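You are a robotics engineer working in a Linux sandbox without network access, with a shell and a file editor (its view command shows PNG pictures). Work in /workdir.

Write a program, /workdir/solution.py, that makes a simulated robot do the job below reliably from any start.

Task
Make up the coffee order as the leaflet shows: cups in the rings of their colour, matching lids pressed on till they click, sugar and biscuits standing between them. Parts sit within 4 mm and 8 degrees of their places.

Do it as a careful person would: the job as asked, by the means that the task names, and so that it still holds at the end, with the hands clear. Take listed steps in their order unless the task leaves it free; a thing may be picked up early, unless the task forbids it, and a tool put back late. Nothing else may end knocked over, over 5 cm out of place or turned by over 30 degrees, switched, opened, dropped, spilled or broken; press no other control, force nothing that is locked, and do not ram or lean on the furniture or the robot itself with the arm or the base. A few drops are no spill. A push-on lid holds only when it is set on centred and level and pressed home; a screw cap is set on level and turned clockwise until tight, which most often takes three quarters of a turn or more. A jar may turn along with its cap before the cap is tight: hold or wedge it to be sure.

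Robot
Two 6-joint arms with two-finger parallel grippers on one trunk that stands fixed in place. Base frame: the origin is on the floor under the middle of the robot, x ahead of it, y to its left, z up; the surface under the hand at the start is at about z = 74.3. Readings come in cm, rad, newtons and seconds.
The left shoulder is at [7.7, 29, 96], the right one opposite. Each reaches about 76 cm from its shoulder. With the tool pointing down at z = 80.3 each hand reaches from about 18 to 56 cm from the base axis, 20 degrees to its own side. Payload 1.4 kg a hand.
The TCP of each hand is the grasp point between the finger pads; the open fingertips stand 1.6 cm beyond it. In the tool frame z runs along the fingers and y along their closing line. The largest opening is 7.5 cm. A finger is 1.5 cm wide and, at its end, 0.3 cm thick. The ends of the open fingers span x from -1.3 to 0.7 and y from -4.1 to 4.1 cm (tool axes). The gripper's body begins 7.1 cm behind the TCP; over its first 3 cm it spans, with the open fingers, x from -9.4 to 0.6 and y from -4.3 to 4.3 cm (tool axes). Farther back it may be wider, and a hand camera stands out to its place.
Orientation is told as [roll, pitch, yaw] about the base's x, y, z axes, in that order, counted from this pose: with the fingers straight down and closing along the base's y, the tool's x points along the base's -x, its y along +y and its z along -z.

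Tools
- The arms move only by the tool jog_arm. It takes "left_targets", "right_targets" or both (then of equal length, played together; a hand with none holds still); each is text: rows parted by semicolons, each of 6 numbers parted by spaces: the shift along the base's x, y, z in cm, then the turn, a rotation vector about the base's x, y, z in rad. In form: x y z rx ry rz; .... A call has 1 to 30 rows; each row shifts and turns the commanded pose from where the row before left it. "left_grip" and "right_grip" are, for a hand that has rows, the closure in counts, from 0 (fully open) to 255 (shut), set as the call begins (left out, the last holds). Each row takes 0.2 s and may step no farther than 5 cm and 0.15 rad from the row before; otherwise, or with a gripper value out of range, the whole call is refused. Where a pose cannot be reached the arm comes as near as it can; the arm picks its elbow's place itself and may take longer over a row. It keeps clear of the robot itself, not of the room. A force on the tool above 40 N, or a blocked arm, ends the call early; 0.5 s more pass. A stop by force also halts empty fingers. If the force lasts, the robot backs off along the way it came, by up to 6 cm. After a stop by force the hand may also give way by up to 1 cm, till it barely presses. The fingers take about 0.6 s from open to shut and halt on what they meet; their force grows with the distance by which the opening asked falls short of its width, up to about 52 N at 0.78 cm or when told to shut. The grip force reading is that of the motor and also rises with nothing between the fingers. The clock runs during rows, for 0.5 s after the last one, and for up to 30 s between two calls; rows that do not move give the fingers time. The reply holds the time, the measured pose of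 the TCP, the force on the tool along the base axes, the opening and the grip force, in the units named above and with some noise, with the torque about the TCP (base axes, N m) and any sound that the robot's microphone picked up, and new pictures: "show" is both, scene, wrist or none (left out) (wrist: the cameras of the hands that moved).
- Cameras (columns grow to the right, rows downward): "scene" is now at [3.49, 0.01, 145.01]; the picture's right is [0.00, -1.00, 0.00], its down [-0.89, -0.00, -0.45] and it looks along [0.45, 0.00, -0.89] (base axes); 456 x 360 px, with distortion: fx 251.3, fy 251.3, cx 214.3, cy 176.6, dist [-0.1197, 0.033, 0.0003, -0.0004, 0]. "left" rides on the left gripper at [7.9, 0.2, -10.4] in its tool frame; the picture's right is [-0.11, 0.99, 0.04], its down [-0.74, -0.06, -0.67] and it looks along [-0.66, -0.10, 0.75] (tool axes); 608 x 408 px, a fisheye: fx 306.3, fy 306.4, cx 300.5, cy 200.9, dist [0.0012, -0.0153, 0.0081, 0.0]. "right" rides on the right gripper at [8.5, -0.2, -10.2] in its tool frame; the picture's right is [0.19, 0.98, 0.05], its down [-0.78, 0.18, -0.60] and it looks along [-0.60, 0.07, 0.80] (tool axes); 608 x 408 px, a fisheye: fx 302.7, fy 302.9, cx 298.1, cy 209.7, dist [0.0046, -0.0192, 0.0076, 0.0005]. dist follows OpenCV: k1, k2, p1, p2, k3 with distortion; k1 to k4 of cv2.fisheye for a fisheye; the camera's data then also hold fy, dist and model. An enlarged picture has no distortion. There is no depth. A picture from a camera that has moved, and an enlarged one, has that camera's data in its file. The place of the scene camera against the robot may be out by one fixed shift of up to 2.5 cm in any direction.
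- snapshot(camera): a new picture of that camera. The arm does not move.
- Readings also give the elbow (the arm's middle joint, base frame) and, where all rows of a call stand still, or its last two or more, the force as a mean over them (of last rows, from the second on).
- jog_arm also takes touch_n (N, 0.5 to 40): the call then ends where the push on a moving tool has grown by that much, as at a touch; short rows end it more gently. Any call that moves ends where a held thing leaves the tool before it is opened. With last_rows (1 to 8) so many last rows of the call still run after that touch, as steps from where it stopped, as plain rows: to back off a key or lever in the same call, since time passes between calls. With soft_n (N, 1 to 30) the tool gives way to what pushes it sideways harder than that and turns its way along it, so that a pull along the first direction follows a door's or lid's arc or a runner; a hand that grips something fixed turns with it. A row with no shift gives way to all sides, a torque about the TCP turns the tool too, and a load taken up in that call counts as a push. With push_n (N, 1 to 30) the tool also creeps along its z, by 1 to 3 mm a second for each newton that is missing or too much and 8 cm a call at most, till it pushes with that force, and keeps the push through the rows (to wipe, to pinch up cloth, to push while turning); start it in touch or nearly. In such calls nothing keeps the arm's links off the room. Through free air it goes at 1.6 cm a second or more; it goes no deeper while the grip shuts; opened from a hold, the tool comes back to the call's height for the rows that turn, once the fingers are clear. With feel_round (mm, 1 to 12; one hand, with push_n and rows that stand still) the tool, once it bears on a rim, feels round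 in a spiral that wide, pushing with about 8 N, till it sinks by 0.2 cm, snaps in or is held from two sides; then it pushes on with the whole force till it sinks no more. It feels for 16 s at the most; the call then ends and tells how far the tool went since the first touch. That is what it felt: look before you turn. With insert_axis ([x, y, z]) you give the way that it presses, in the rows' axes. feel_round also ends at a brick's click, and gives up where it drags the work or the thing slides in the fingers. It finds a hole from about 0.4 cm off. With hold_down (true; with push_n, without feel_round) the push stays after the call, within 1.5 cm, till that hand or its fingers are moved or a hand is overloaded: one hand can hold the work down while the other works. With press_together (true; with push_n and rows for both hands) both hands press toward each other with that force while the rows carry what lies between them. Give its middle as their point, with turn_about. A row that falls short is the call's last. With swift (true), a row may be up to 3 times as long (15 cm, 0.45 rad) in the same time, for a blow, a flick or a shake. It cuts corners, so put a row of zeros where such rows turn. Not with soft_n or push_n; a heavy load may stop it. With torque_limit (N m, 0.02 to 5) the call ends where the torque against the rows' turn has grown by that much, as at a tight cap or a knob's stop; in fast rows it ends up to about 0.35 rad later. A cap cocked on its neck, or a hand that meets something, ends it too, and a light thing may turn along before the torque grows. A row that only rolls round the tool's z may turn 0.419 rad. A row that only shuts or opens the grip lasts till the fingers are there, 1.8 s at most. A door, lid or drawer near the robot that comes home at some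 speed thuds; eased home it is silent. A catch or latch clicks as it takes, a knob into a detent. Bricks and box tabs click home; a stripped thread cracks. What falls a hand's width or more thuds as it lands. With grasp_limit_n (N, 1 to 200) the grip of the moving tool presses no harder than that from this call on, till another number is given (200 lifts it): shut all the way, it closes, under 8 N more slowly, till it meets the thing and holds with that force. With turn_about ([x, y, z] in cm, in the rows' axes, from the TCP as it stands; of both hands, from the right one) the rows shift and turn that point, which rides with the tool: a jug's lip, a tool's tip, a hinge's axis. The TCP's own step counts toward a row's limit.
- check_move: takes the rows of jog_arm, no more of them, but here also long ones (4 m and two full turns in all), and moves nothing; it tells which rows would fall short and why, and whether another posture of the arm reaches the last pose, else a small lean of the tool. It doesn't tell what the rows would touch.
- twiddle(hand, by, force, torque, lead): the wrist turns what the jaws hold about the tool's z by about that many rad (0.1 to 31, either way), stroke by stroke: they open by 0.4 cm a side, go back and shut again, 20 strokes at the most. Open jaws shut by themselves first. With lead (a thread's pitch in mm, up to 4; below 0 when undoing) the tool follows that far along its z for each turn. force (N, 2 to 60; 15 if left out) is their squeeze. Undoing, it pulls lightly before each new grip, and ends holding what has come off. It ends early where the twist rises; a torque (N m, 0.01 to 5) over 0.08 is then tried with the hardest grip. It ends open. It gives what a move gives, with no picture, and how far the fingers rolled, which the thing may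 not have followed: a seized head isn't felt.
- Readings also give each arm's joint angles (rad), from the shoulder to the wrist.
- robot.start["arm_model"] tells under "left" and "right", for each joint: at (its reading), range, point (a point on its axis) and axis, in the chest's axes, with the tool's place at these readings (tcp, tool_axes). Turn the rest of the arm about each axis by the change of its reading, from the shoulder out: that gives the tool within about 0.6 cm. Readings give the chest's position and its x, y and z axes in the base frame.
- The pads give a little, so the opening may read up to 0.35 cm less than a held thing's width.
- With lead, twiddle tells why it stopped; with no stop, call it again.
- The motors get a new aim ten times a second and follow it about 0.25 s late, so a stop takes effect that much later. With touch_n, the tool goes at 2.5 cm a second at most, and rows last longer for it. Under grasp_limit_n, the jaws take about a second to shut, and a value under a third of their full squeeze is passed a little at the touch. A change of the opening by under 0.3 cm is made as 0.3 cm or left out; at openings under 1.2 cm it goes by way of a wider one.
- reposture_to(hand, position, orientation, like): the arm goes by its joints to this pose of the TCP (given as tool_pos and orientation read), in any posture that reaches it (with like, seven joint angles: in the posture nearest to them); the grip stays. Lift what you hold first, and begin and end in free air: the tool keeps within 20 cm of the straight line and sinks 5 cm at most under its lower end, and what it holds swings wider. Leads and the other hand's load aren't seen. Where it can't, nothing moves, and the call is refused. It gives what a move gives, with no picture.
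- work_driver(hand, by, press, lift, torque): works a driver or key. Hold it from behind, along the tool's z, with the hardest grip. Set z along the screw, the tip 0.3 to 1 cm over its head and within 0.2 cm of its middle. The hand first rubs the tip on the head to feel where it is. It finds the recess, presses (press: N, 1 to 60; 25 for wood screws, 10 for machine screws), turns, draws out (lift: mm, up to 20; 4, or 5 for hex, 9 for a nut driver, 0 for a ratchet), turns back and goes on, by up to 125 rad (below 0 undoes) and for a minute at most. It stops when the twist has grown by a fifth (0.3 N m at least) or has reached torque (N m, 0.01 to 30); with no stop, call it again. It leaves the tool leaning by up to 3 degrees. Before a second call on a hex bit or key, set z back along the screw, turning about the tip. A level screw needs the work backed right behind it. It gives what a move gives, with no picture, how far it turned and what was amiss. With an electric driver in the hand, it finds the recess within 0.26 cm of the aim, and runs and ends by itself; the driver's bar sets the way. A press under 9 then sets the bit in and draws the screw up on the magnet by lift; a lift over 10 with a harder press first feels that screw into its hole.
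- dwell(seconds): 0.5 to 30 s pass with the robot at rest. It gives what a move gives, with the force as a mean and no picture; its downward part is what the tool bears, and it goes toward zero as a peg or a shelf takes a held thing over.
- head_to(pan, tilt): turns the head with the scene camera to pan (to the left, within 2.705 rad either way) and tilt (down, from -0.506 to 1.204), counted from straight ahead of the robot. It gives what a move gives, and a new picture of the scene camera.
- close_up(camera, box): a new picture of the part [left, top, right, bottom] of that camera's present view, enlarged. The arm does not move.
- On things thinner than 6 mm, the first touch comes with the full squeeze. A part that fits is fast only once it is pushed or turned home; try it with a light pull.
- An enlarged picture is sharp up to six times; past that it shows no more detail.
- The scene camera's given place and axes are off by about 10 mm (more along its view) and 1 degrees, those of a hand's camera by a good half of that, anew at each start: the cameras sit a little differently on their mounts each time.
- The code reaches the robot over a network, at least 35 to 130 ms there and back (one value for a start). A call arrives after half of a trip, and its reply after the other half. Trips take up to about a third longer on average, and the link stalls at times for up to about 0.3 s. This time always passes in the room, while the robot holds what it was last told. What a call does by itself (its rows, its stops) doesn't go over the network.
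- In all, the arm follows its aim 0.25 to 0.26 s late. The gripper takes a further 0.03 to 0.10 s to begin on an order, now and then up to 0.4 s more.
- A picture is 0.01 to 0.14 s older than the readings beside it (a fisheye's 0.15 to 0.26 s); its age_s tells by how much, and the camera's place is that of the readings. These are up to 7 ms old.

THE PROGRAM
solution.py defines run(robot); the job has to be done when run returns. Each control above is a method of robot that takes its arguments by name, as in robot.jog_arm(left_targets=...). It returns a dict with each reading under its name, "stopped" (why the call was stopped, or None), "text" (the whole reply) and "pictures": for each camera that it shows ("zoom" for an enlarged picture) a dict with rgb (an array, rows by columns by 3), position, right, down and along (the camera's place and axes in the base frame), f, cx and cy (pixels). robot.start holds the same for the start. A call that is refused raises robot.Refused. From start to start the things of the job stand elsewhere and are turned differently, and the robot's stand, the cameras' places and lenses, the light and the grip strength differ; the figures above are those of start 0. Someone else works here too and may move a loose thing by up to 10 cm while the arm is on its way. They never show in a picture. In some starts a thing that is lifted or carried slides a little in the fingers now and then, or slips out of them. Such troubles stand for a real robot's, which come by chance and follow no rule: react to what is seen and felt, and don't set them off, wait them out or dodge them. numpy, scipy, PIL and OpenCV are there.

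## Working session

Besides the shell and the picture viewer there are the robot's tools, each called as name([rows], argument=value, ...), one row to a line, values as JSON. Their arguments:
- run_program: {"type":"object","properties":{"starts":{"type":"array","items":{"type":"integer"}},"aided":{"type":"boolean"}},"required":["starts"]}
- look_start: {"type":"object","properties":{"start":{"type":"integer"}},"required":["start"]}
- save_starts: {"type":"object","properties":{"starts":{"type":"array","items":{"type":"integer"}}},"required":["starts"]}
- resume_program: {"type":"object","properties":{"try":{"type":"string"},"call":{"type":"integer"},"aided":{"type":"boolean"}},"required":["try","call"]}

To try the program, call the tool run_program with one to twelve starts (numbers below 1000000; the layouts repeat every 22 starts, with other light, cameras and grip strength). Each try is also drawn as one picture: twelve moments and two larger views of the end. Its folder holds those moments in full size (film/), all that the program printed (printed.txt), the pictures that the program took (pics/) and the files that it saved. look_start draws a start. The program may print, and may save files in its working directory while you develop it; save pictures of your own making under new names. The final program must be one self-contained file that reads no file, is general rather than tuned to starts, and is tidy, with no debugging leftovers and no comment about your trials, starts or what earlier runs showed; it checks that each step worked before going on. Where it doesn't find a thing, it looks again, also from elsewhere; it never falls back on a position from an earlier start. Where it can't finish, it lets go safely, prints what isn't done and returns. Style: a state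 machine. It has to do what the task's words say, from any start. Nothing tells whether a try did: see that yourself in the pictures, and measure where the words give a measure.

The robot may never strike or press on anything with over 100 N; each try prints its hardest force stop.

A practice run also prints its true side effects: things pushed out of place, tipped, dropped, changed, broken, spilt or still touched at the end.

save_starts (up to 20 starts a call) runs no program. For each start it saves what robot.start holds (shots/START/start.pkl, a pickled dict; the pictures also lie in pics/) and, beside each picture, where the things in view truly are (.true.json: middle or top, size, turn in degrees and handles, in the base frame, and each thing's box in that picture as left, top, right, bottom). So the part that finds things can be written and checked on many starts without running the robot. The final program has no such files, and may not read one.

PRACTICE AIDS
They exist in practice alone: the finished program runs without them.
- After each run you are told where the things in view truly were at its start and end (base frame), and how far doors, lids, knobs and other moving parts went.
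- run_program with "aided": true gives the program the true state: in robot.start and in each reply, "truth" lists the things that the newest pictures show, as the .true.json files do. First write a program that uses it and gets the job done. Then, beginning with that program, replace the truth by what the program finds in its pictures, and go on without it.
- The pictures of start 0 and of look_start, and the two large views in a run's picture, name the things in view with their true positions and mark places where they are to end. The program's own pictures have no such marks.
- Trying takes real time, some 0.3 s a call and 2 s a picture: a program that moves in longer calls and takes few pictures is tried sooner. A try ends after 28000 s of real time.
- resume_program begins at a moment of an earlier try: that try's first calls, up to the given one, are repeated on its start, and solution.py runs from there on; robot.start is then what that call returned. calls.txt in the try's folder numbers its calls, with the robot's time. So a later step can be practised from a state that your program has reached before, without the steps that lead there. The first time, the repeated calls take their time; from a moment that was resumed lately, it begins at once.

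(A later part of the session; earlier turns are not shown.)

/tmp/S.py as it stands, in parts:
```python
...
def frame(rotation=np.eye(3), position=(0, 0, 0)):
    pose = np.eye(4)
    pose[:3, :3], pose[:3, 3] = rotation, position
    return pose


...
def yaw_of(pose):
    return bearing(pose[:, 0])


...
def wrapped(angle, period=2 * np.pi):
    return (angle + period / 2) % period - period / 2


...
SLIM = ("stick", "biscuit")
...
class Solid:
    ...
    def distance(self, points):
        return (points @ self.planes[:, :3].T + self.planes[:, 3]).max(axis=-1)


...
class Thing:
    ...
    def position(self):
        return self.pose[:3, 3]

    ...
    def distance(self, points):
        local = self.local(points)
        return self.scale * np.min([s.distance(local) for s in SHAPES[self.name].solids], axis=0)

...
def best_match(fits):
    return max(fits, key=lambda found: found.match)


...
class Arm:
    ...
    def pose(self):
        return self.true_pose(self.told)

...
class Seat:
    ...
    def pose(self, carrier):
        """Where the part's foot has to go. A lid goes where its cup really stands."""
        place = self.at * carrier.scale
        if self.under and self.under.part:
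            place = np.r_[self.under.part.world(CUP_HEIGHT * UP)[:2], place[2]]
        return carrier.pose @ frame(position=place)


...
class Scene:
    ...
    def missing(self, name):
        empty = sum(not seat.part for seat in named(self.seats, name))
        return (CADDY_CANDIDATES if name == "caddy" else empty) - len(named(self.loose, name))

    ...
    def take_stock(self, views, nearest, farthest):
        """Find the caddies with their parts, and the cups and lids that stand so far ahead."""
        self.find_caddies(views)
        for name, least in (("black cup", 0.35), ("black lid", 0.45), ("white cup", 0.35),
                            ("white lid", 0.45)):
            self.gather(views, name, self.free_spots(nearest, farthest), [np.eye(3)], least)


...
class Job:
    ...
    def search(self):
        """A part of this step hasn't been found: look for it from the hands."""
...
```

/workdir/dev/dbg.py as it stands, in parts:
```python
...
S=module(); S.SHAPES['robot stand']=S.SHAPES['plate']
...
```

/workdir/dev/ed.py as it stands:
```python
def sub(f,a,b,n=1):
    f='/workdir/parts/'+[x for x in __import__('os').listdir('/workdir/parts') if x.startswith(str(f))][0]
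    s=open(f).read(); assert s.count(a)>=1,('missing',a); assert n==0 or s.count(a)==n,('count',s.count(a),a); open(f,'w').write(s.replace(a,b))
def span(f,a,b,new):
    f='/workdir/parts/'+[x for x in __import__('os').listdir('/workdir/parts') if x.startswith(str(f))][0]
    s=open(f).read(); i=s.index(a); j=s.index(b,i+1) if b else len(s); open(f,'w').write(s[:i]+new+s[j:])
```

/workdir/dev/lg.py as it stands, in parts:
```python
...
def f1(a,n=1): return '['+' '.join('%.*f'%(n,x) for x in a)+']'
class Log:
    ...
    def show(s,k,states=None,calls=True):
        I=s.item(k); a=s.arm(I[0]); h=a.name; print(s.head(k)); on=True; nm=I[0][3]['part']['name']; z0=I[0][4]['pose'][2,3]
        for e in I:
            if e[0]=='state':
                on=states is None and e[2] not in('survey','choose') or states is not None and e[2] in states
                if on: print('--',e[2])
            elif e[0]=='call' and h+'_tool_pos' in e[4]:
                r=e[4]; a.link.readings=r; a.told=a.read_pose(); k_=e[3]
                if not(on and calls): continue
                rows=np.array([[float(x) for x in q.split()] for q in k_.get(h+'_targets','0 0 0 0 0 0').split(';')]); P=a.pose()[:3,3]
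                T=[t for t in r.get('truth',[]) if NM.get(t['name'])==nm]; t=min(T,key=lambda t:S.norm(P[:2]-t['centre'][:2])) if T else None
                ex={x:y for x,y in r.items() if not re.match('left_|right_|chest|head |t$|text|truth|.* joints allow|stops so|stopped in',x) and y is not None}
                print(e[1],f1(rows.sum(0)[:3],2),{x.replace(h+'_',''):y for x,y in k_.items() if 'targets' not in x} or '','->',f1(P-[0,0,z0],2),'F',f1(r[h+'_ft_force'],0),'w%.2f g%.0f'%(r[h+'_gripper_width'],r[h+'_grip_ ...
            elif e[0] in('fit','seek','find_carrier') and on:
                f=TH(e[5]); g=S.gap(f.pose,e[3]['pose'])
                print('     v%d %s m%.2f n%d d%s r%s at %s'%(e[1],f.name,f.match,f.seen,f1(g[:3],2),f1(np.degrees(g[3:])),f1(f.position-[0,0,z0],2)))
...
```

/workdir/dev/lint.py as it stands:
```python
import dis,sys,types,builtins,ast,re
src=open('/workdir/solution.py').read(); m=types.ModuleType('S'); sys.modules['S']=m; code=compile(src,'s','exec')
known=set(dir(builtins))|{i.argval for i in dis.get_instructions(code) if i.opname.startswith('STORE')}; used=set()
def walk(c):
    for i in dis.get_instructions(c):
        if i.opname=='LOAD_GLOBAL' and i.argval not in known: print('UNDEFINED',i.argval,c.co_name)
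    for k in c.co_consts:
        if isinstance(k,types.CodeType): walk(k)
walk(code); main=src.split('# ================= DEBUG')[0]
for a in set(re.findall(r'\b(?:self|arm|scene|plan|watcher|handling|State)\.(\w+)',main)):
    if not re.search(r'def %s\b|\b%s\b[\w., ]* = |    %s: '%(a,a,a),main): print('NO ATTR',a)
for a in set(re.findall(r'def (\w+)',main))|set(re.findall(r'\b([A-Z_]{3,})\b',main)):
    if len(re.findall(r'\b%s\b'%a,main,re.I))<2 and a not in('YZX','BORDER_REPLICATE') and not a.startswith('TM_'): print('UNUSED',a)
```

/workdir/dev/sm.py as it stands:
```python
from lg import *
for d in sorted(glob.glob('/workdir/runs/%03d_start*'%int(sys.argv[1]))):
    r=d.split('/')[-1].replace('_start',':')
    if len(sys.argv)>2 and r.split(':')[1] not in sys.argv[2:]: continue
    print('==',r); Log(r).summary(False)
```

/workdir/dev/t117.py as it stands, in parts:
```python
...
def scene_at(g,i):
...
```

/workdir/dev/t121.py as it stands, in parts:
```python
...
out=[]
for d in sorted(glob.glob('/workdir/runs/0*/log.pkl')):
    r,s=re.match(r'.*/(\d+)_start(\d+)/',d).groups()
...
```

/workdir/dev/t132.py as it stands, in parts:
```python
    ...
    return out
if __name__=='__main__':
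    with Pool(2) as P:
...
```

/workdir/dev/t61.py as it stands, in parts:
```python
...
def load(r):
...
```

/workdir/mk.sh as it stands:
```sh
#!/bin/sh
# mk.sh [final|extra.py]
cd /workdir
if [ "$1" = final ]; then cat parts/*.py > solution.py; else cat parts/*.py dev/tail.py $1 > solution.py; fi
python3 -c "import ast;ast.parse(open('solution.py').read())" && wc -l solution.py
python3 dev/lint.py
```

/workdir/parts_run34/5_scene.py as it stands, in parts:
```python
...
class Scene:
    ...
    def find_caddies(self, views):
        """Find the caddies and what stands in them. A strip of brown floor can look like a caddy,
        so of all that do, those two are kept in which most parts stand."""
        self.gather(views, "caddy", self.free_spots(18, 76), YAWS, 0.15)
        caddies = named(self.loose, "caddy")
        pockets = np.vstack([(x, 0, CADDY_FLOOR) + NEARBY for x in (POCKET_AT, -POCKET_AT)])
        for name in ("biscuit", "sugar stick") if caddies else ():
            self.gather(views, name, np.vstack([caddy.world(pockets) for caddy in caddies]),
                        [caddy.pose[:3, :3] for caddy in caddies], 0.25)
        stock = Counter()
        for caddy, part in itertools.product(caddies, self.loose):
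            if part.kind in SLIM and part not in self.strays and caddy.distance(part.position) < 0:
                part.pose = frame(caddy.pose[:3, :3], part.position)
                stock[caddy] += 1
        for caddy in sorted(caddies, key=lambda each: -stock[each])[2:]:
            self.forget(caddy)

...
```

```bash
cd /workdir/dev && export OMP_NUM_THREADS=1 && python3 - <<'E' | cut -c1-260
from lg import *
g=Log('34:452'); g.show(5,states=['approach','grasp'])
g=Log('34:443'); g.show(0,states=['grasp','put_back','carry','back_off'])
E
```

```text
#5 call 272 white lid right merit 1.6 lean 30 at [29.2 -33.7] hd -56 -> [48.3 5.9] hd 45
-- approach
273 [4.77 7.10 -6.00] {'grip': 46} -> [24.44 -40.84 19.84] F [0 -1 -0] w6.34 g0  
274 [4.77 7.10 -6.00] {'grip': 46} -> [29.29 -33.66 13.96] F [-0 0 1] w6.34 g0  
275 [0.01 0.01 -7.05]  -> [29.39 -33.70 6.93] F [0 1 1] w6.34 g0  
     v106 white lid m0.98 n55 d[-0.16 0.03 0.08] r[-0.0 -0.0 -0.0] at [29.35 -34.16 0.07]
277 [-0.37 0.03 -1.61]  -> [28.81 -33.63 5.22] F [-0 -0 0] w6.34 g0  
     v107 white lid m0.97 n56 d[-0.01 0.02 0.07] r[-0.0 0.0 0.0] at [29.34 -34.14 0.06]
279 [0.17 -0.05 -0.91]  -> [28.94 -33.71 4.33] F [-1 1 -0] w6.34 g0  
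     v108 white lid m0.93 n55 d[-0.02 -0.06 0.06] r[-0.0 0.0 0.0] at [29.33 -34.20 0.06]
281 [0.03 -0.07 -0.63]  -> [29.00 -33.77 3.73] F [0 -0 1] w6.34 g0  
-- grasp
282 [0.00 0.01 -1.00]  -> [29.08 -33.85 2.74] F [0 0 0] w6.34 g0  
283 [0.00 0.00 -0.19]  -> [29.08 -33.86 2.54] F [1 1 2] w6.34 g0  
284 [0.00 0.00 0.00] {'grasp_limit_n': 12, 'grip': 255} -> [29.05 -33.89 2.54] F [-1 0 1] w5.41 g0  {'stopped': 'stopped in row 1 (right hand): the force on the tool passed its limit at 40 N (the readings are from after the stop); the commanded pose is now the
285 [0.00 0.00 0.00] {'grasp_limit_n': 12, 'grip': 255} -> [29.04 -33.90 2.54] F [1 0 -1] w5.18 g16  
286 [0.12 -0.02 2.53]  -> [29.11 -33.92 4.89] F [0 -1 -1] w5.18 g15  
287 [-0.02 -0.04 6.81]  -> [29.12 -33.91 11.59] F [0 -0 -1] w5.18 g15  
     v109 white lid m0.94 n47 d[0.01 -0.03 0.01] r[-0.0 0.2 -0.0] at [29.39 -34.31 9.12]
     v109 white lid m0.94 n47 d[0.01 -0.03 0.01] r[-0.0 0.2 -0.0] at [29.39 -34.31 9.12]
     v109 white lid m0.94 n47 d[0.02 -0.04 0.01] r[-0.2 0.2 -0.0] at [29.39 -34.32 9.12]
     v109 white lid m0.94 n47 d[0.01 -0.03 0.01] r[-0.0 0.2 0.0] at [29.39 -34.31 9.12]
#0 call 42 black cup left merit 2.0 lean 20 at [35.8 23.2] hd -15 -> [49.5 5.2] hd -31
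-- grasp
51 [-0.01 -0.02 -1.00]  -> [35.83 23.34 6.86] F [0 0 1] w7.51 g0  
52 [-0.01 -0.02 -1.00]  -> [35.90 23.34 5.82] F [-0 0 0] w7.51 g0  
53 [-0.00 -0.00 -0.23]  -> [35.91 23.31 5.63] F [-1 -0 1] w7.51 g0  
54 [0.00 0.00 0.00] {'grasp_limit_n': 12, 'grip': 255} -> [35.87 23.35 5.56] F [-0 1 1] w5.74 g13  
55 [0.21 -0.02 2.77]  -> [35.64 23.37 7.82] F [-1 -0 -1] w5.74 g14  
56 [0.03 0.04 6.75]  -> [35.96 23.38 14.42] F [3 -1 0] w3.83 g0  {'stopped': 'stopped in row 9 (left hand): the held thing left the tool; the commanded pose is now the measured one'}
     v30 black cup m0.51 n31 d[0.33 -0.00 -0.00] r[0.1 0.1 0.0] at [36.45 23.30 8.79]
     v30 near cup m0.31 n29 d[0.04 -0.03 0.05] r[0.2 -0.1 -0.0] at [36.17 23.27 8.85]
     v30 black cup m0.43 n21 d[-0.36 0.30 1.07] r[5.0 8.8 0.3] at [35.77 23.60 9.86]
     v30 black cup m0.37 n23 d[0.02 -0.01 0.06] r[0.3 0.0 -0.0] at [36.15 23.29 8.86]
-- put_back
-- carry
58 [5.56 -8.45 0.12]  -> [41.62 15.18 14.60] F [-2 -0 -0] w0.00 g4  
-- back_off
59 [0.00 0.00 0.00] {'grip': 0} -> [41.71 15.11 14.60] F [1 -0 0] w7.45 g0  
60 [0.00 0.00 0.00]  -> [41.71 15.11 14.60] F [1 -0 -0] w7.45 g0  
```

```bash
cd /workdir/dev && export OMP_NUM_THREADS=1 && python3 - <<'E'
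from ed import *
sub(5,'''        for caddy, part in itertools.product(caddies, self.loose):
            if part.kind in SLIM and part not in self.strays and caddy.distance(part.position) < 0:
                part.pose = frame(caddy.pose[:3, :3], part.position)
                stock[caddy] += 1
''','''        for part in self.loose:
            round_it = [caddy for caddy in caddies if caddy.distance(part.position) < 0]
            if round_it and part.kind in SLIM and part not in self.strays:
                caddy = best_match(round_it)
                part.pose = frame(caddy.pose[:3, :3], part.position)
                stock[caddy] += 1
''')
E
cat > t134.py <<'E'
from lg import *
from multiprocessing import Pool
def one(d):
    r=d.split('/')[-2].replace('_start',':'); out=[]; n=0
    try: L=pickle.load(open(d,'rb'))[0]
    except Exception: return out,0
    st=None
    for e in L:
        if e[0]=='state':
            st=e; n+= e[2]=='grasp' and 'lid' in e[3]['part']['name']
        if e[0]=='call' and 'force on the tool passed' in str(e[4].get('stopped')):
            p=st[3]; h=p['arm']
            out.append('%s c%d %s %s lean%.0f %s w%.2f %s'%(r,e[1],st[2],p['part']['name'],np.degrees(np.arccos(-p['grasp'][2,2])),re.search(r'at (\d+) N',e[4]['stopped']).group(0),e[4][h+'_gripper_width'],'shut' if 'grasp_limit_n' in e[3] else ''))
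    return out,n
if __name__=='__main__':
    D=[d for d in sorted(glob.glob('/workdir/runs/0*/log.pkl')) if int(d.split('/')[3][:3])>=15]; N=0
    with Pool(2) as P:
        for o,n in P.imap(one,D):
            N+=n
            for x in o: print(x)
    print(len(D),'tries',N,'lid grasps')
E
python3 t134.py; python3 - <<'E'
from lg import *
g=Log('34:452')
for e in g.L:
    if e[0]=='call' and e[1] in(284,): print(e[4]['text'][:1500])
E
```

```text
018:110 c275 grasp white lid lean20 at 40 N w6.01 shut
018:118 c366 insert black lid lean20 at 40 N w5.68 
019:134 c338 insert black lid lean20 at 40 N w4.89 
024:227 c320 grasp black lid lean20 at 40 N w5.49 shut
034:452 c284 grasp white lid lean30 at 40 N w5.41 shut
146 tries 475 lid grasps
t: 450.8
left_tool_pos: [19.6, 48.34, 100.13]
left_orientation: [-0.007, -0.138, -0.491]
left_ft_force: [0.4, -0.2, 0.7]
left_mean force: [-0.11, -1.18, -0.75]
left_moment: [-0.02, 0.03, 0.04]
left_gripper_width: 7.49
left_grip_force: 0.0
left_joint angles: [-0.846, -0.15, 0.0, 1.862, 1.405, 1.435, -1.335]
left_elbow: [4.71, 28.52, 122.1]
right_tool_pos: [28.82, -33.67, 76.84]
right_orientation: [-0.005, -0.524, -0.99]
right_ft_force: [-0.7, 0.4, 0.7]
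right_mean force: [1.46, 0.93, 1.25]
right_moment: [-0.02, -0.05, 0.01]
right_gripper_width: 5.41
right_grip_force: 0.0
right_joint angles: [0.007, 0.127, 0.0, 2.717, -0.003, 2.007, 0.93]
right_elbow: [11.4, -29.98, 122.22]
right joints allow a turn about the tool's z of: [1.047, -0.349]
chest position: [0.02, -0.01, 95.99]
chest axes: [[1.0, 0.0, 0.0], [0.0, 1.0, 0.0], [0.0, 0.0, 1.0]]
head pan, tilt: [0.0, 1.0]
stops so far: 1, the hardest at 40 N
stopped in row 1 (right hand): the force on the tool passed its limit at 40 N (the readings are from after the stop); the commanded pose is now the measured one
```

```bash
cd /workdir/dev && export OMP_NUM_THREADS=1 && cat > t135.py <<'E'
from lg import *
from t117 import scene_at
from multiprocessing import Pool
def one(d):
    r=d.split('/')[-2].replace('_start',':'); g=Log(r); out=[]; R=[]
    I=[i for i,e in enumerate(g.L) if e[0]=='state' and e[2]=='choose' and g.L[i-1][0]=='scan']
    for i in I:
        st=[e[2] for e in g.L[:i] if e[0]=='state']
        if st[-1]!='survey' or st[-2]=='trace': continue
        sc,views=scene_at(g,i); sc.take_stock(views,18,63)
        R.append((g.L[i][1],sc))
    for n,sc in R:
        d=['missing '+nm for nm in dict.fromkeys(s.name for s in sc.seats) if sc.missing(nm)]
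        for t in sc.loose:
            if t.kind in('biscuit','stick','caddy'):
                like=[u for _,o in R for u in o.loose if u.name==t.name and S.norm(u.position-t.position)<1 and abs(S.wrapped(S.yaw_of(u.pose)-S.yaw_of(t.pose),np.pi))<.08]
                if len(like)<6: d.append('odd %s%s y%.0f m%.2f'%(t.name,f1(t.position[:2]),np.degrees(S.yaw_of(t.pose)),t.match))
        if d: out.append('%s c%d left%d %s'%(r,n,sum(not s.part for s in sc.seats),'; '.join(d)))
    return out,len(R)
if __name__=='__main__':
    D=[d for d in sorted(glob.glob('/workdir/runs/0*/log.pkl')) if int(d.split('/')[3][:3]) in map(int,sys.argv[1:])]; N=0
    with Pool(2) as P:
        for o,n in P.imap(one,D[::-1]):
            N+=n
            for x in o: print(x,flush=True)
    print('done',N)
E
nohup python3 t135.py 25 32 33 34 > t135.out 2>&1 &
cd /workdir && ./mk.sh
```

```text
2291 solution.py
NO ATTR mean
UNUSED ZYZ
UNUSED INTER_LINEAR
UNUSED MORPH_OPEN
UNUSED MORPH_CLOSE
```

View /workdir/runs/034_start327/film.png

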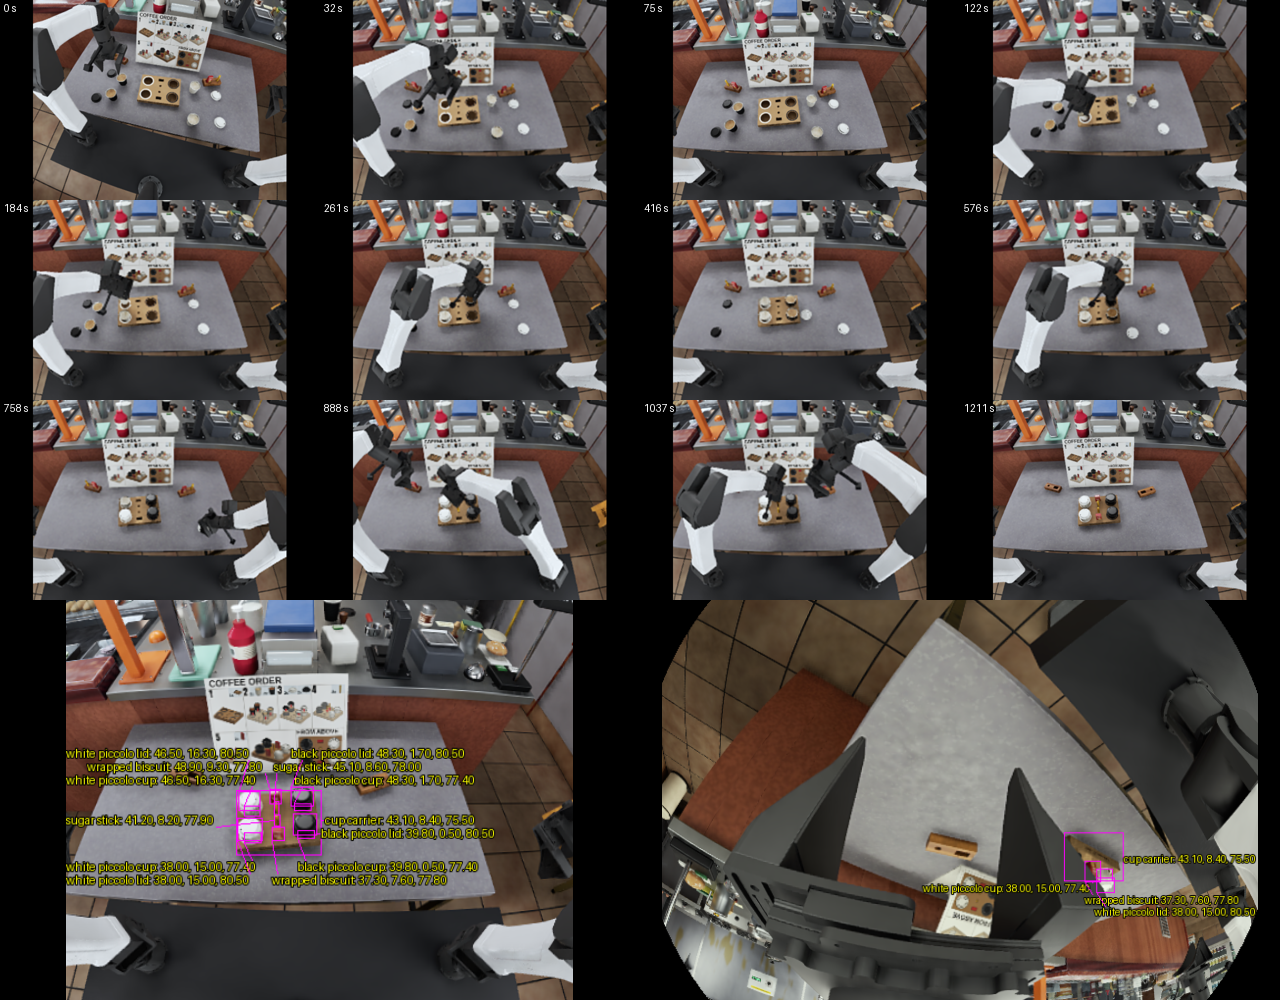

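run_program(starts=[443,447,448,449,450,451,453,454,455,456,457,460])

```text
start 443: the program ran to its end; ended at 1093 s after 888 calls; force stops 0; side effects: none; picture: runs/035_start443/film.png
truly, at the start (base frame, cm): cup carrier middle [42.6, 0.1, 75.3], turned -175.0 degrees; black piccolo cup middle [36.1, 23.3, 76.8], turned -85.0 degrees; black piccolo cup middle [59.6, 15.6, 76.8], turned -60.0 degrees; white piccolo cup middle [31.6, -16.5, 76.8], turned -106.0 degrees; white piccolo cup middle [43.8, -19.2, 76.8], turned -37.0 degrees; wrapped biscuit middle [64.9, 26.1, 77.9], turned 86.0 degrees; sugar stick middle [65.1, 31.8, 78.0]; wrapped biscuit middle [66.2, -17.5, 77.9], turned 66.0 degrees; sugar stick middle [63.8, -22.7, 78.0]; black piccolo lid middle [41.4, 37.2, 74.6], turned 138.0 degrees; black piccolo lid middle [50.1, 27.3, 74.6], turned -92.0 degrees; white piccolo lid middle [39.4, -34.4, 74.6], turned -22.0 degrees; white piccolo lid middle [56.0, -32.3, 74.6], turned 60.0 degrees; sugar caddy middle [65.0, 28.8, 75.1], turned -92.0 degrees
truly, at the end (base frame, cm): cup carrier middle [42.9, 0.1, 75.3], turned -176.0 degrees; black piccolo cup middle [50.0, 5.0, 77.2], turned -101.0 degrees; black piccolo cup middle [50.8, -3.8, 77.2], turned -78.0 degrees; white piccolo cup middle [35.2, 4.0, 77.2], turned -69.0 degrees; white piccolo cup middle [35.9, -4.9, 77.2], turned -9.0 degrees; wrapped biscuit middle [42.5, 6.1, 77.7], turned 5.0 degrees; sugar stick middle [43.0, -1.9, 77.8]; wrapped biscuit middle [43.3, -5.7, 77.7], turned -176.0 degrees; sugar stick middle [42.8, 2.1, 77.8]; black piccolo lid middle [50.0, 5.0, 80.5], turned 96.0 degrees; black piccolo lid middle [50.8, -3.8, 80.5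], turned -126.0 degrees; white piccolo lid middle [35.9, -4.9, 80.5], turned 33.0 degrees; white piccolo lid middle [35.2, 4.0, 80.5], turned 111.0 degrees
The order is made up.
calls 888 views 426 real 2276 cpu 125

start 447: the program ran to its end; ended at 1063 s after 824 calls; force stops 0; side effects: none; picture: runs/035_start447/film.png
truly, at the start (base frame, cm): cup carrier middle [33.3, 4.8, 75.2], turned -177.0 degrees; black piccolo cup middle [21.8, 23.5, 76.8], turned -96.0 degrees; black piccolo cup middle [36.4, 20.4, 76.8], turned -83.0 degrees; white piccolo cup middle [29.4, -17.5, 76.8], turned -80.0 degrees; white piccolo cup middle [37.9, -16.8, 76.8], turned -120.0 degrees; wrapped biscuit middle [52.6, 25.4, 77.9], turned 76.0 degrees; sugar stick middle [54.1, 31.2, 78.0]; wrapped biscuit middle [47.4, -26.0, 77.9], turned 75.0 degrees; sugar stick middle [45.9, -31.8, 78.0]; black piccolo lid middle [31.6, 36.1, 74.5], turned -142.0 degrees; black piccolo lid middle [44.2, 33.3, 74.5], turned -65.0 degrees; white piccolo lid middle [25.9, -31.3, 74.5], turned -13.0 degrees; white piccolo lid middle [34.9, -34.8, 74.5], turned 41.0 degrees; sugar caddy middle [53.3, 28.1, 75.0], turned -104.0 degrees; sugar caddy middle [46.7, -28.7, 75.0], turned -105.0 degrees; leaflet middle [66.2, 0.4, 87.9], turned -100.0 degrees
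truly, at the end (base frame, cm): cup carrier middle [33.5, 4.9, 75.1], turned -178.0 degrees; black piccolo cup middle [41.4, 0.4, 77.1], turned -110.0 degrees; black piccolo cup middle [41.1, 9.7, 77.1], turned -97.0 degrees; white piccolo cup middle [26.0, 0.0, 77.1], turned -56.0 degrees; white piccolo cup middle [25.5, 9.0, 77.2], turned -69.0 degrees; wrapped biscuit middle [33.8, -1.3, 77.7], turned 1.0 degrees; sugar stick middle [33.5, 7.0, 77.7]; wrapped biscuit middle [33.3, 10.9, 77.7], turned -178.0 degrees; sugar stick middle [33.6, 2.7, 77.8]; black piccolo lid middle [41.4, 0.4, 80.6], turned 154.0 degrees; black piccolo lid middle [41.1, 9.7, 80.6], turned -103.0 degrees; white piccolo lid middle [26.0, 0.0, 80.6], turned 102.0 degrees; white piccolo lid middle [25.5, 9.0, 80.6], turned 115.0 degrees; sugar caddy middle [46.7, -28.7, 75.0], turned -105.0 degrees
The order is made up.
calls 824 views 372 real 2131 cpu 115

start 448: the program ran to its end; ended at 1006 s after 767 calls; force stops 0; side effects: none; picture: runs/035_start448/film.png
truly, at the start (base frame, cm): cup carrier middle [39.1, 3.1, 74.7], turned -96.0 degrees; black piccolo cup middle [30.8, 25.0, 76.4], turned 127.0 degrees; black piccolo cup middle [44.4, 24.6, 76.4], turned -85.0 degrees; white piccolo cup middle [32.4, -16.3, 76.4], turned -65.0 degrees; white piccolo cup middle [41.7, -16.9, 76.4], turned -10.0 degrees; wrapped biscuit middle [56.0, 30.5, 77.6], turned -94.0 degrees; sugar stick middle [55.8, 36.9, 77.7]; wrapped biscuit middle [53.6, -19.0, 77.6], turned 88.0 degrees; sugar stick middle [54.1, -25.4, 77.7]; black piccolo lid middle [31.1, 38.7, 73.9], turned -22.0 degrees; black piccolo lid middle [45.4, 35.1, 73.9], turned -58.0 degrees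; white piccolo lid middle [27.4, -29.8, 73.9], turned 31.0 degrees; white piccolo lid middle [44.1, -33.7, 73.9], turned 52.0 degrees; sugar caddy middle [55.9, 33.5, 74.4], turned -88.0 degrees; sugar caddy middle [53.8, -22.0, 74.4], turned -86.0 degrees; leaflet middle [68.4, 3.0, 86.9], turned -90.0 degrees
truly, at the end (base frame, cm): cup carrier middle [39.4, 3.1, 74.6], turned -96.0 degrees; black piccolo cup middle [35.4, 11.9, 76.8], turned 129.0 degrees; black piccolo cup middle [45.2, 10.9, 76.8], turned -101.0 degrees; white piccolo cup middle [33.7, -4.7, 76.8], turned -55.0 degrees; white piccolo cup middle [43.5, -5.7, 76.8], turned 6.0 degrees; wrapped biscuit middle [45.9, 2.4, 77.3], turned -96.0 degrees; sugar stick middle [41.6, 2.9, 77.5]; wrapped biscuit middle [32.6, 3.7, 77.3], turned 84.0 degrees; sugar stick middle [37.1, 3.4, 77.5]; black piccolo lid middle [35.4, 11.9, 80.5], turned -92.0 degrees; black piccolo lid middle [45.2, 10.9, 80.5], turned -86.0 degrees; white piccolo lid middle [33.7, -4.7, 80.5], turned 15.0 degrees; white piccolo lid middle [43.5, -5.7, 80.5], turned 94.0 degrees
The order is made up.
calls 767 views 338 real 2024 cpu 107

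start 449: the program ran to its end; ended at 1057 s after 739 calls; force stops 0; side effects: none; picture: runs/035_start449/film.png
truly, at the start (base frame, cm): cup carrier middle [37.1, 0.4, 74.9], turned 176.0 degrees; black piccolo cup middle [31.0, 26.3, 76.5], turned -24.0 degrees; black piccolo cup middle [43.2, 24.8, 76.5], turned -90.0 degrees; white piccolo cup middle [27.3, -18.0, 76.5], turned -87.0 degrees; white piccolo cup middle [44.4, -17.3, 76.5], turned -14.0 degrees; wrapped biscuit middle [53.6, 20.3, 77.6], turned -87.0 degrees; sugar stick middle [54.2, 26.2, 77.7]; wrapped biscuit middle [52.9, -20.9, 77.6], turned 117.0 degrees; sugar stick middle [55.6, -26.2, 77.7]; black piccolo lid middle [31.4, 34.6, 74.2], turned -48.0 degrees; black piccolo lid middle [52.0, 38.5, 74.2], turned -4.0 degrees; white piccolo lid middle [26.6, -26.9, 74.2], turned -9.0 degrees; white piccolo lid middle [36.1, -28.1, 74.2], turned 113.0 degrees; sugar caddy middle [53.9, 23.1, 74.7], turned -96.0 degrees; sugar caddy middle [54.2, -23.4, 74.7], turned -63.0 degrees; leaflet middle [70.2, 5.8, 85.9], turned -93.0 degrees
truly, at the end (base frame, cm): cup carrier middle [37.2, 0.4, 74.9], turned 176.0 degrees; black piccolo cup middle [45.2, 4.3, 76.9], turned -26.0 degrees; black piccolo cup middle [44.7, -4.8, 76.9], turned -119.0 degrees; white piccolo cup middle [29.1, -3.6, 76.9], turned -70.0 degrees; white piccolo cup middle [29.9, 5.6, 76.9], turned 25.0 degrees; wrapped biscuit middle [36.7, -5.8, 77.4], turned 175.0 degrees; sugar stick middle [37.5, 2.5, 77.5]; wrapped biscuit middle [37.7, 6.5, 77.4], turned 176.0 degrees; sugar stick middle [37.1, -1.7, 77.5]; black piccolo lid middle [45.2, 4.3, 80.2], turned -129.0 degrees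; black piccolo lid middle [44.7, -4.8, 80.2], turned -51.0 degrees; white piccolo lid middle [29.1, -3.6, 80.2], turned -21.0 degrees; white piccolo lid middle [29.9, 5.6, 80.2], turned 161.0 degrees
The order is made up.
calls 739 views 313 real 2020 cpu 103

start 450: the program ran to its end; ended at 1159 s after 841 calls; force stops 0; side effects: none; picture: runs/035_start450/film.png
truly, at the start (base frame, cm): cup carrier middle [31.6, -0.2, 75.8], turned 84.0 degrees; black piccolo cup middle [29.9, 20.0, 77.4], turned -87.0 degrees; black piccolo cup middle [42.5, 20.1, 77.4], turned -86.0 degrees; white piccolo cup middle [26.1, -19.9, 77.4], turned -119.0 degrees; white piccolo cup middle [35.7, -24.5, 77.4], turned -97.0 degrees; wrapped biscuit middle [50.3, 24.1, 78.4], turned 72.0 degrees; sugar stick middle [52.1, 29.5, 78.5]; wrapped biscuit middle [51.1, -28.5, 78.4], turned 72.0 degrees; sugar stick middle [49.2, -33.9, 78.5]; black piccolo lid middle [30.1, 31.2, 75.2], turned 25.0 degrees; black piccolo lid middle [43.0, 35.5, 75.2], turned -24.0 degrees; white piccolo lid middle [24.2, -31.6, 75.2], turned -26.0 degrees; white piccolo lid middle [35.5, -35.9, 75.2], turned 29.0 degrees; sugar caddy middle [51.2, 26.6, 75.6], turned -108.0 degrees; sugar caddy middle [50.3, -31.0, 75.6], turned -108.0 degrees; leaflet middle [66.1, 0.1, 88.1], turned -102.0 degrees
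truly, at the end (base frame, cm): cup carrier middle [31.8, -0.3, 75.8], turned 84.0 degrees; black piccolo cup middle [26.7, -7.1, 77.7], turned -80.0 degrees; black piccolo cup middle [35.2, -8.1, 77.7], turned -120.0 degrees; white piccolo cup middle [28.3, 7.5, 77.7], turned -109.0 degrees; white piccolo cup middle [37.0, 6.6, 77.7], turned -53.0 degrees; wrapped biscuit middle [37.7, -1.0, 78.2], turned 82.0 degrees; sugar stick middle [29.8, -0.2, 78.3]; wrapped biscuit middle [25.9, 0.3, 78.2], turned 84.0 degrees; sugar stick middle [33.8, -0.5, 78.3]; black piccolo lid middle [26.7, -7.1, 81.0], turned -142.0 degrees; black piccolo lid middle [35.2, -8.1, 81.0], turned -58.0 degrees; white piccolo lid middle [37.0, 6.6, 81.0], turned 34.0 degrees; white piccolo lid middle [28.3, 7.5, 81.0], turned 104.0 degrees; sugar caddy middle [50.2, -31.0, 75.6], turned -108.0 degrees
The order is made up.
calls 841 views 355 real 2244 cpu 117

start 451: the program ran to its end; ended at 1074 s after 732 calls; force stops 0; side effects: none; picture: runs/035_start451/film.png
truly, at the start (base frame, cm): cup carrier middle [38.0, 0.5, 76.4], turned 161.0 degrees; black piccolo cup middle [31.2, 22.8, 78.0], turned -65.0 degrees; black piccolo cup middle [47.1, 20.7, 78.0], turned -79.0 degrees; white piccolo cup middle [33.6, -18.9, 78.0], turned -85.0 degrees; white piccolo cup middle [43.5, -21.1, 78.0], turned -89.0 degrees; wrapped biscuit middle [57.3, 24.0, 79.1], turned 76.0 degrees; sugar stick middle [58.7, 29.8, 79.2]; wrapped biscuit middle [57.6, -24.1, 79.1], turned 88.0 degrees; sugar stick middle [57.4, -30.1, 79.2]; black piccolo lid middle [37.4, 33.9, 75.7], turned -115.0 degrees; black piccolo lid middle [47.7, 33.9, 75.7], turned -47.0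 degrees; white piccolo lid middle [37.3, -33.3, 75.7], turned 22.0 degrees; white piccolo lid middle [49.0, -31.2, 75.7], turned 59.0 degrees; sugar caddy middle [57.5, -26.9, 76.2], turned -92.0 degrees
truly, at the end (base frame, cm): cup carrier middle [38.2, 0.5, 76.4], turned 161.0 degrees; black piccolo cup middle [43.9, -6.4, 78.4], turned -73.0 degrees; black piccolo cup middle [47.1, 2.1, 78.4], turned -93.0 degrees; white piccolo cup middle [32.4, 7.6, 78.4], turned -71.0 degrees; white piccolo cup middle [29.4, -1.1, 78.4], turned -52.0 degrees; wrapped biscuit middle [36.2, -5.3, 78.9], turned -19.0 degrees; sugar stick middle [37.5, -1.4, 79.0]; wrapped biscuit middle [40.2, 6.4, 79.0], turned 162.0 degrees; sugar stick middle [39.0, 2.6, 79.0]; black piccolo lid middle [47.1, 2.1, 81.8], turned -148.0 degrees; black piccolo lid middle [43.9, -6.4, 81.8], turned -92.0 degrees; white piccolo lid middle [32.4, 7.6, 81.8], turned 80.0 degrees; white piccolo lid middle [29.4, -1.1, 81.8], turned 115.0 degrees
The order is made up.
calls 732 views 312 real 2013 cpu 111

start 453: the program ran to its end; ended at 1090 s after 737 calls; force stops 0; side effects: none; picture: runs/035_start453/film.png
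truly, at the start (base frame, cm): cup carrier middle [41.5, 5.5, 75.4], turned -173.0 degrees; black piccolo cup middle [29.6, 24.2, 77.1], turned -79.0 degrees; black piccolo cup middle [46.2, 22.5, 77.1], turned -79.0 degrees; white piccolo cup middle [41.2, -8.8, 77.1], turned -73.0 degrees; white piccolo cup middle [52.6, -8.7, 77.1], turned -93.0 degrees; wrapped biscuit middle [56.6, 28.1, 78.2], turned 88.0 degrees; sugar stick middle [56.8, 34.3, 78.4]; wrapped biscuit middle [59.6, -16.8, 78.2], turned 102.0 degrees; sugar stick middle [60.8, -22.8, 78.3]; black piccolo lid middle [30.5, 34.0, 74.7], turned -46.0 degrees; black piccolo lid middle [41.0, 34.5, 74.7], turned -40.0 degrees; white piccolo lid middle [41.4, -32.0, 74.7], turned 10.0 degrees; white piccolo lid middle [51.5, -33.2, 74.7], turned 144.0 degrees; sugar caddy middle [56.7, 31.0, 75.2], turned -92.0 degrees
truly, at the end (base frame, cm): cup carrier middle [41.8, 5.5, 75.4], turned -174.0 degrees; black piccolo cup middle [49.4, 10.9, 77.5], turned -13.0 degrees; black piccolo cup middle [50.5, 1.6, 77.5], turned -93.0 degrees; white piccolo cup middle [34.4, -0.1, 77.5], turned -44.0 degrees; white piccolo cup middle [33.2, 9.3, 77.5], turned -60.0 degrees; wrapped biscuit middle [42.5, -1.0, 78.0], turned 5.0 degrees; sugar stick middle [41.5, 7.6, 78.2]; wrapped biscuit middle [41.1, 11.9, 78.0], turned -174.0 degrees; sugar stick middle [42.0, 3.3, 78.1]; black piccolo lid middle [49.4, 10.9, 81.0], turned -90.0 degrees; black piccolo lid middle [50.5, 1.6, 81.0], turned -75.0 degrees; white piccolo lid middle [34.4, -0.1, 81.0], turned 55.0 degrees; white piccolo lid middle [33.2, 9.3, 81.0], turned -155.0 degrees
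The order is made up.
calls 737 views 304 real 1990 cpu 121

start 454: the program ran to its end; ended at 1009 s after 708 calls; force stops 0; side effects: none; picture: runs/035_start454/film.png
truly, at the start (base frame, cm): cup carrier middle [45.2, 10.0, 76.3], turned -165.0 degrees; black piccolo cup middle [31.8, 27.2, 77.9], turned 35.0 degrees; black piccolo cup middle [43.6, 25.9, 77.9], turned -68.0 degrees; white piccolo cup middle [39.3, -14.6, 77.9], turned -61.0 degrees; white piccolo cup middle [54.5, -4.4, 77.9], turned -70.0 degrees; wrapped biscuit middle [55.3, 32.4, 79.1], turned 107.0 degrees; sugar stick middle [53.5, 38.3, 79.2]; wrapped biscuit middle [70.0, -13.4, 79.1], turned 95.0 degrees; sugar stick middle [70.5, -19.6, 79.2]; black piccolo lid middle [28.0, 36.5, 75.5], turned -2.0 degrees; black piccolo lid middle [40.8, 40.2, 75.5], turned -11.0 degrees; white piccolo lid middle [37.1, -27.7, 75.5], turned -12.0 degrees; white piccolo lid middle [52.1, -15.2, 75.5], turned 77.0 degrees; sugar caddy middle [54.5, 35.2, 76.1], turned -73.0 degrees
truly, at the end (base frame, cm): cup carrier middle [45.5, 10.0, 76.3], turned -165.0 degrees; black piccolo cup middle [54.5, 7.4, 78.3], turned 49.0 degrees; black piccolo cup middle [52.1, 16.7, 78.3], turned -78.0 degrees; white piccolo cup middle [39.0, 3.5, 78.3], turned -42.0 degrees; white piccolo cup middle [36.4, 12.5, 78.3], turned -46.0 degrees; wrapped biscuit middle [43.7, 16.2, 78.8], turned 15.0 degrees; sugar stick middle [45.0, 12.2, 79.0]; wrapped biscuit middle [47.1, 3.9, 78.8], turned -165.0 degrees; sugar stick middle [45.9, 7.9, 79.0]; black piccolo lid middle [52.1, 16.7, 81.8], turned -80.0 degrees; black piccolo lid middle [54.5, 7.4, 81.8], turned -46.0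 degrees; white piccolo lid middle [39.0, 3.5, 81.8], turned 20.0 degrees; white piccolo lid middle [36.4, 12.5, 81.8], turned 111.0 degrees; sugar caddy middle [54.4, 35.1, 76.1], turned -74.0 degrees
truly, parts that move: label print key slides from 0 (shut) to 3 (open) mm: -0 at the start, -0 to -0 on the way, -0 at the end
The order is made up.
calls 708 views 292 real 1922 cpu 107

start 455: the program ran to its end; ended at 1116 s after 735 calls; force stops 0; side effects: none; picture: runs/035_start455/film.png
truly, at the start (base frame, cm): cup carrier middle [49.2, 3.6, 75.9], turned 1.0 degrees; black piccolo cup middle [40.4, 20.3, 77.5], turned -98.0 degrees; black piccolo cup middle [50.9, 24.9, 77.5], turned -94.0 degrees; white piccolo cup middle [37.5, -18.7, 77.5], turned -82.0 degrees; white piccolo cup middle [54.1, -13.6, 77.5], turned -82.0 degrees; wrapped biscuit middle [62.9, 27.3, 78.6], turned 99.0 degrees; sugar stick middle [61.9, 33.2, 78.7]; wrapped biscuit middle [56.2, -23.1, 78.6], turned 99.0 degrees; sugar stick middle [57.1, -29.0, 78.7]; black piccolo lid middle [38.3, 41.3, 75.2], turned -105.0 degrees; black piccolo lid middle [50.9, 35.8, 75.2], turned -37.0 degrees; white piccolo lid middle [34.2, -34.1, 75.2], turned -4.0 degrees; white piccolo lid middle [47.8, -31.3, 75.2], turned 41.0 degrees; sugar caddy middle [62.4, 30.0, 75.7], turned -81.0 degrees; sugar caddy middle [56.6, -25.8, 75.7], turned -81.0 degrees
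truly, at the end (base frame, cm): cup carrier middle [50.0, 3.9, 75.9], turned 2.0 degrees; black piccolo cup middle [42.2, 8.1, 77.9], turned -113.0 degrees; black piccolo cup middle [42.4, -1.1, 77.9], turned -63.0 degrees; white piccolo cup middle [57.8, 8.8, 77.9], turned -40.0 degrees; white piccolo cup middle [58.0, -0.4, 77.9], turned -73.0 degrees; wrapped biscuit middle [49.9, 10.1, 78.4], turned 1.0 degrees; sugar stick middle [50.0, 5.9, 78.5]; wrapped biscuit middle [50.3, -2.3, 78.4], turned -179.0 degrees; sugar stick middle [50.1, 1.8, 78.5]; black piccolo lid middle [42.4, -1.1, 81.3], turned -139.0 degrees; black piccolo lid middle [42.2, 8.1, 81.3], turned -82.0 degrees; white piccolo lid middle [58.0, -0.4, 81.3], turned 44.0 degrees; white piccolo lid middle [57.8, 8.8, 81.3], turned 98.0 degrees
The order is made up.
calls 735 views 306 real 2040 cpu 121

start 456: the program ran to its end; ended at 1054 s after 797 calls; force stops 0; side effects: none; picture: runs/035_start456/film.png
truly, at the start (base frame, cm): cup carrier middle [42.4, 4.1, 75.8], turned -7.0 degrees; black piccolo cup middle [36.7, 21.8, 77.5], turned 67.0 degrees; black piccolo cup middle [49.0, 22.2, 77.5], turned -57.0 degrees; white piccolo cup middle [35.9, -17.0, 77.5], turned -133.0 degrees; white piccolo cup middle [47.5, -19.0, 77.5], turned 152.0 degrees; wrapped biscuit middle [59.0, 24.2, 78.7], turned 89.0 degrees; sugar stick middle [59.1, 30.6, 78.8]; wrapped biscuit middle [58.1, -16.5, 78.7], turned 78.0 degrees; sugar stick middle [56.7, -22.7, 78.8]; black piccolo lid middle [34.0, 33.6, 75.1], turned -91.0 degrees; black piccolo lid middle [44.9, 37.1, 75.1], turned -42.0 degrees; white piccolo lid middle [36.5, -33.2, 75.1], turned 85.0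 degrees; white piccolo lid middle [47.8, -37.7, 75.1], turned 74.0 degrees; sugar caddy middle [57.5, -19.4, 75.6], turned -102.0 degrees; sugar caddy middle [59.1, 27.2, 75.6], turned -91.0 degrees
truly, at the end (base frame, cm): cup carrier middle [42.7, 4.2, 75.8], turned -7.0 degrees; black piccolo cup middle [35.1, 9.9, 77.9], turned 49.0 degrees; black piccolo cup middle [33.9, 0.3, 77.9], turned -93.0 degrees; white piccolo cup middle [51.5, 8.2, 77.9], turned -105.0 degrees; white piccolo cup middle [50.3, -1.8, 77.9], turned 172.0 degrees; wrapped biscuit middle [43.5, 10.7, 78.5], turned -7.0 degrees; sugar stick middle [43.0, 6.3, 78.6]; wrapped biscuit middle [42.0, -2.4, 78.5], turned 174.0 degrees; sugar stick middle [42.5, 1.9, 78.6]; black piccolo lid middle [33.9, 0.3, 81.6], turned -144.0 degrees; black piccolo lid middle [35.1, 9.9, 81.5], turned -88.0 degrees; white piccolo lid middle [51.5, 8.2, 81.5], turned 131.0 degrees; white piccolo lid middle [50.3, -1.8, 81.5], turned 113.0 degrees
The order is made up.
calls 797 views 355 real 2056 cpu 116

start 457: the program ran to its end; ended at 979 s after 735 calls; force stops 0; side effects: none; picture: runs/035_start457/film.png
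truly, at the start (base frame, cm): cup carrier middle [34.7, 5.3, 76.0], turned -86.0 degrees; black piccolo cup middle [27.5, 26.1, 77.6], turned -84.0 degrees; black piccolo cup middle [48.6, 26.0, 77.6], turned -115.0 degrees; white piccolo cup middle [39.4, -15.8, 77.6], turned -82.0 degrees; white piccolo cup middle [54.9, -6.2, 77.6], turned -54.0 degrees; wrapped biscuit middle [66.5, 25.0, 78.7], turned 74.0 degrees; sugar stick middle [68.2, 30.8, 78.9]; wrapped biscuit middle [56.9, -17.6, 78.7], turned 93.0 degrees; sugar stick middle [57.2, -23.7, 78.9]; black piccolo lid middle [35.2, 35.1, 75.3], turned -117.0 degrees; black piccolo lid middle [49.8, 39.9, 75.3], turned -30.0 degrees; white piccolo lid middle [32.5, -28.4, 75.3], turned 30.0 degrees; white piccolo lid middle [44.4, -31.0, 75.3], turned 51.0 degrees; sugar caddy middle [57.0, -20.4, 75.8], turned -87.0 degrees
truly, at the end (base frame, cm): cup carrier middle [35.0, 5.3, 76.0], turned -86.0 degrees; black piccolo cup middle [30.0, 12.7, 78.0], turned -106.0 degrees; black piccolo cup middle [39.2, 13.4, 78.0], turned -136.0 degrees; white piccolo cup middle [40.3, -2.1, 78.0], turned -69.0 degrees; white piccolo cup middle [30.8, -3.0, 78.0], turned -27.0 degrees; wrapped biscuit middle [41.3, 5.6, 78.5], turned 93.0 degrees; sugar stick middle [32.9, 5.2, 78.7]; wrapped biscuit middle [28.8, 5.0, 78.5], turned 94.0 degrees; sugar stick middle [37.1, 5.5, 78.7]; black piccolo lid middle [30.0, 12.7, 81.5], turned -164.0 degrees; black piccolo lid middle [39.2, 13.4, 81.5], turned -70.0 degrees; white piccolo lid middle [40.3, -2.1, 81.5], turned 78.0 degrees; white piccolo lid middle [30.8, -3.0, 81.5], turned 100.0 degrees
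The order is made up.
calls 735 views 311 real 1882 cpu 110

start 460: the program ran to its end; ended at 1076 s after 817 calls; force stops 0; side effects: none; picture: runs/035_start460/film.png
truly, at the start (base frame, cm): cup carrier middle [41.5, 3.2, 75.0], turned 78.0 degrees; black piccolo cup middle [37.5, 24.8, 76.5], turned -136.0 degrees; black piccolo cup middle [46.9, 22.0, 76.5], turned -79.0 degrees; white piccolo cup middle [37.4, -18.8, 76.5], turned -101.0 degrees; white piccolo cup middle [50.5, -17.2, 76.5], turned 75.0 degrees; wrapped biscuit middle [58.2, 29.1, 77.6], turned 65.0 degrees; sugar stick middle [60.6, 34.4, 77.7]; wrapped biscuit middle [71.3, -17.9, 77.6], turned -102.0 degrees; sugar stick middle [70.0, -23.5, 77.7]; black piccolo lid middle [34.5, 39.1, 74.3], turned -62.0 degrees; black piccolo lid middle [46.7, 35.3, 74.3], turned 32.0 degrees; white piccolo lid middle [35.8, -29.7, 74.3], turned 25.0 degrees; white piccolo lid middle [48.1, -32.6, 74.3], turned 38.0 degrees
truly, at the end (base frame, cm): cup carrier middle [41.9, 3.3, 75.0], turned 78.0 degrees; black piccolo cup middle [44.8, -5.1, 76.9], turned -166.0 degrees; black piccolo cup middle [36.0, -3.1, 76.9], turned -121.0 degrees; white piccolo cup middle [39.2, 11.4, 76.9], turned -63.0 degrees; white piccolo cup middle [47.8, 9.8, 76.9], turned 106.0 degrees; wrapped biscuit middle [47.7, 2.1, 77.4], turned 78.0 degrees; sugar stick middle [39.9, 3.7, 77.5]; wrapped biscuit middle [36.1, 4.6, 77.4], turned -101.0 degrees; sugar stick middle [43.8, 2.9, 77.5]; black piccolo lid middle [36.0, -3.1, 80.2], turned -131.0 degrees; black piccolo lid middle [44.8, -5.1, 80.2], turned -20.0 degrees; white piccolo lid middle [39.2, 11.4, 80.2], turned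 83.0 degrees; white piccolo lid middle [47.8, 9.8, 80.2], turned 90.0 degrees
The order is made up.
calls 817 views 372 real 2155 cpu 121
```

```bash
cd /workdir/dev && export OMP_NUM_THREADS=1 && cp -r ../parts ../parts_run35 && python3 sm.py 35 | cut -c1-170 && cat t135.out | cut -c1-200 | head -30
```

```text
== 035:443
#3 c181 white cup l m2.0 t0 l20>20 aB  
#9 c405 sugar stick l m1.4 t0 l34>34 agcmATmATmATmATmATIRC  
#10 c659 sugar stick r m1.3 t0 l38>38 agcmATmATIRC  
== 035:447
#4 c224 black lid l m2.0 t0 l20>20 aB  
#9 c410 sugar stick r m2.0 t0 l20>20 agcmATmATIRC  
#10 c538 sugar stick l m1.8 t0 l20>20 agcmATmATmATIRC  
== 035:448
#8 c403 sugar stick l m2.0 t0 l20>20 agcmATmATIRC  
#9 c530 sugar stick r m2.0 t0 l20>20 agcmATmATIRC  
== 035:449
#8 c403 sugar stick l m2.0 t0 l20>20 agcmATmATIRC  
== 035:450
#6 c316 black lid l m2.0 t0 l20>20 agcmAImAIPcmAIR  
#7 c393 black lid l m2.0 t0 l20>20 aB  
#10 c486 sugar stick r m2.0 t0 l20>20 agcmATIRC [(499, '8 (right hand): the held thing left the tool;')] 
#11 c570 sugar stick l m1.8 t0 l20>20 agcmATmATmATIRC  
== 035:451
#1 c87 white cup r m2.0 t0 l20>20 aB  
#10 c497 sugar stick r m1.8 t0 l25>25 agcmATmATIRC  
== 035:453
#1 c89 black cup l m1.7 t0 l15>15 agPcBt [(103, '12 (left hand): the held thing left the tool;')]  <m0.91 t0 [31 23 77] TNoneNone>
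#3 c167 white cup r m2.0 t0 l20>20 aB  
== 035:454
#11 c629 biscuit r m0.6 t0 l54>54 agcmAAAIRC  
== 035:455
#3 c175 black cup l m1.9 t0 l20>20 agPcBt [(189, '10 (left hand): the held thing left the tool;')]  <m0.86 t0 [51 23 77] TNoneNone>
== 035:456
#0 c42 white cup r m1.8 t0 l25>25 aB  
#10 c498 sugar stick r m1.8 t0 l25>25 agcmATmATmATIRC  
#11 c663 biscuit r m1.6 t0 l30>30 agcmAAAIRC  
== 035:457
#8 c413 sugar stick r m2.0 t0 l20>20 agcmATmATIRC  
== 035:460
#7 c362 white lid r m1.6 t0 l30>30 aB  
#9 c416 sugar stick l m1.8 t0 l25>25 agcmATmATmATmATIRC  
033:322 c53 left12 missing white lid
033:322 c143 left10 missing white lid
033:322 c187 left9 missing white lid
033:321 c645 left2 odd caddy[59.6 -20.9] y99 m0.64; odd biscuit[59.1 -18.2] y99 m0.88
033:321 c710 left1 odd caddy[59.6 -21.0] y100 m0.68; odd biscuit[59.1 -18.3] y100 m0.88
033:321 c787 left0 odd caddy[59.5 -21.0] y101 m0.80
032:315 c284 left7 missing white lid
032:315 c329 left6 missing white lid
032:315 c371 left5 missing white lid
032:315 c499 left4 missing white lid
032:315 c585 left3 missing white lid
032:315 c650 left2 missing white lid
032:315 c722 left1 missing white lid
done 478
```

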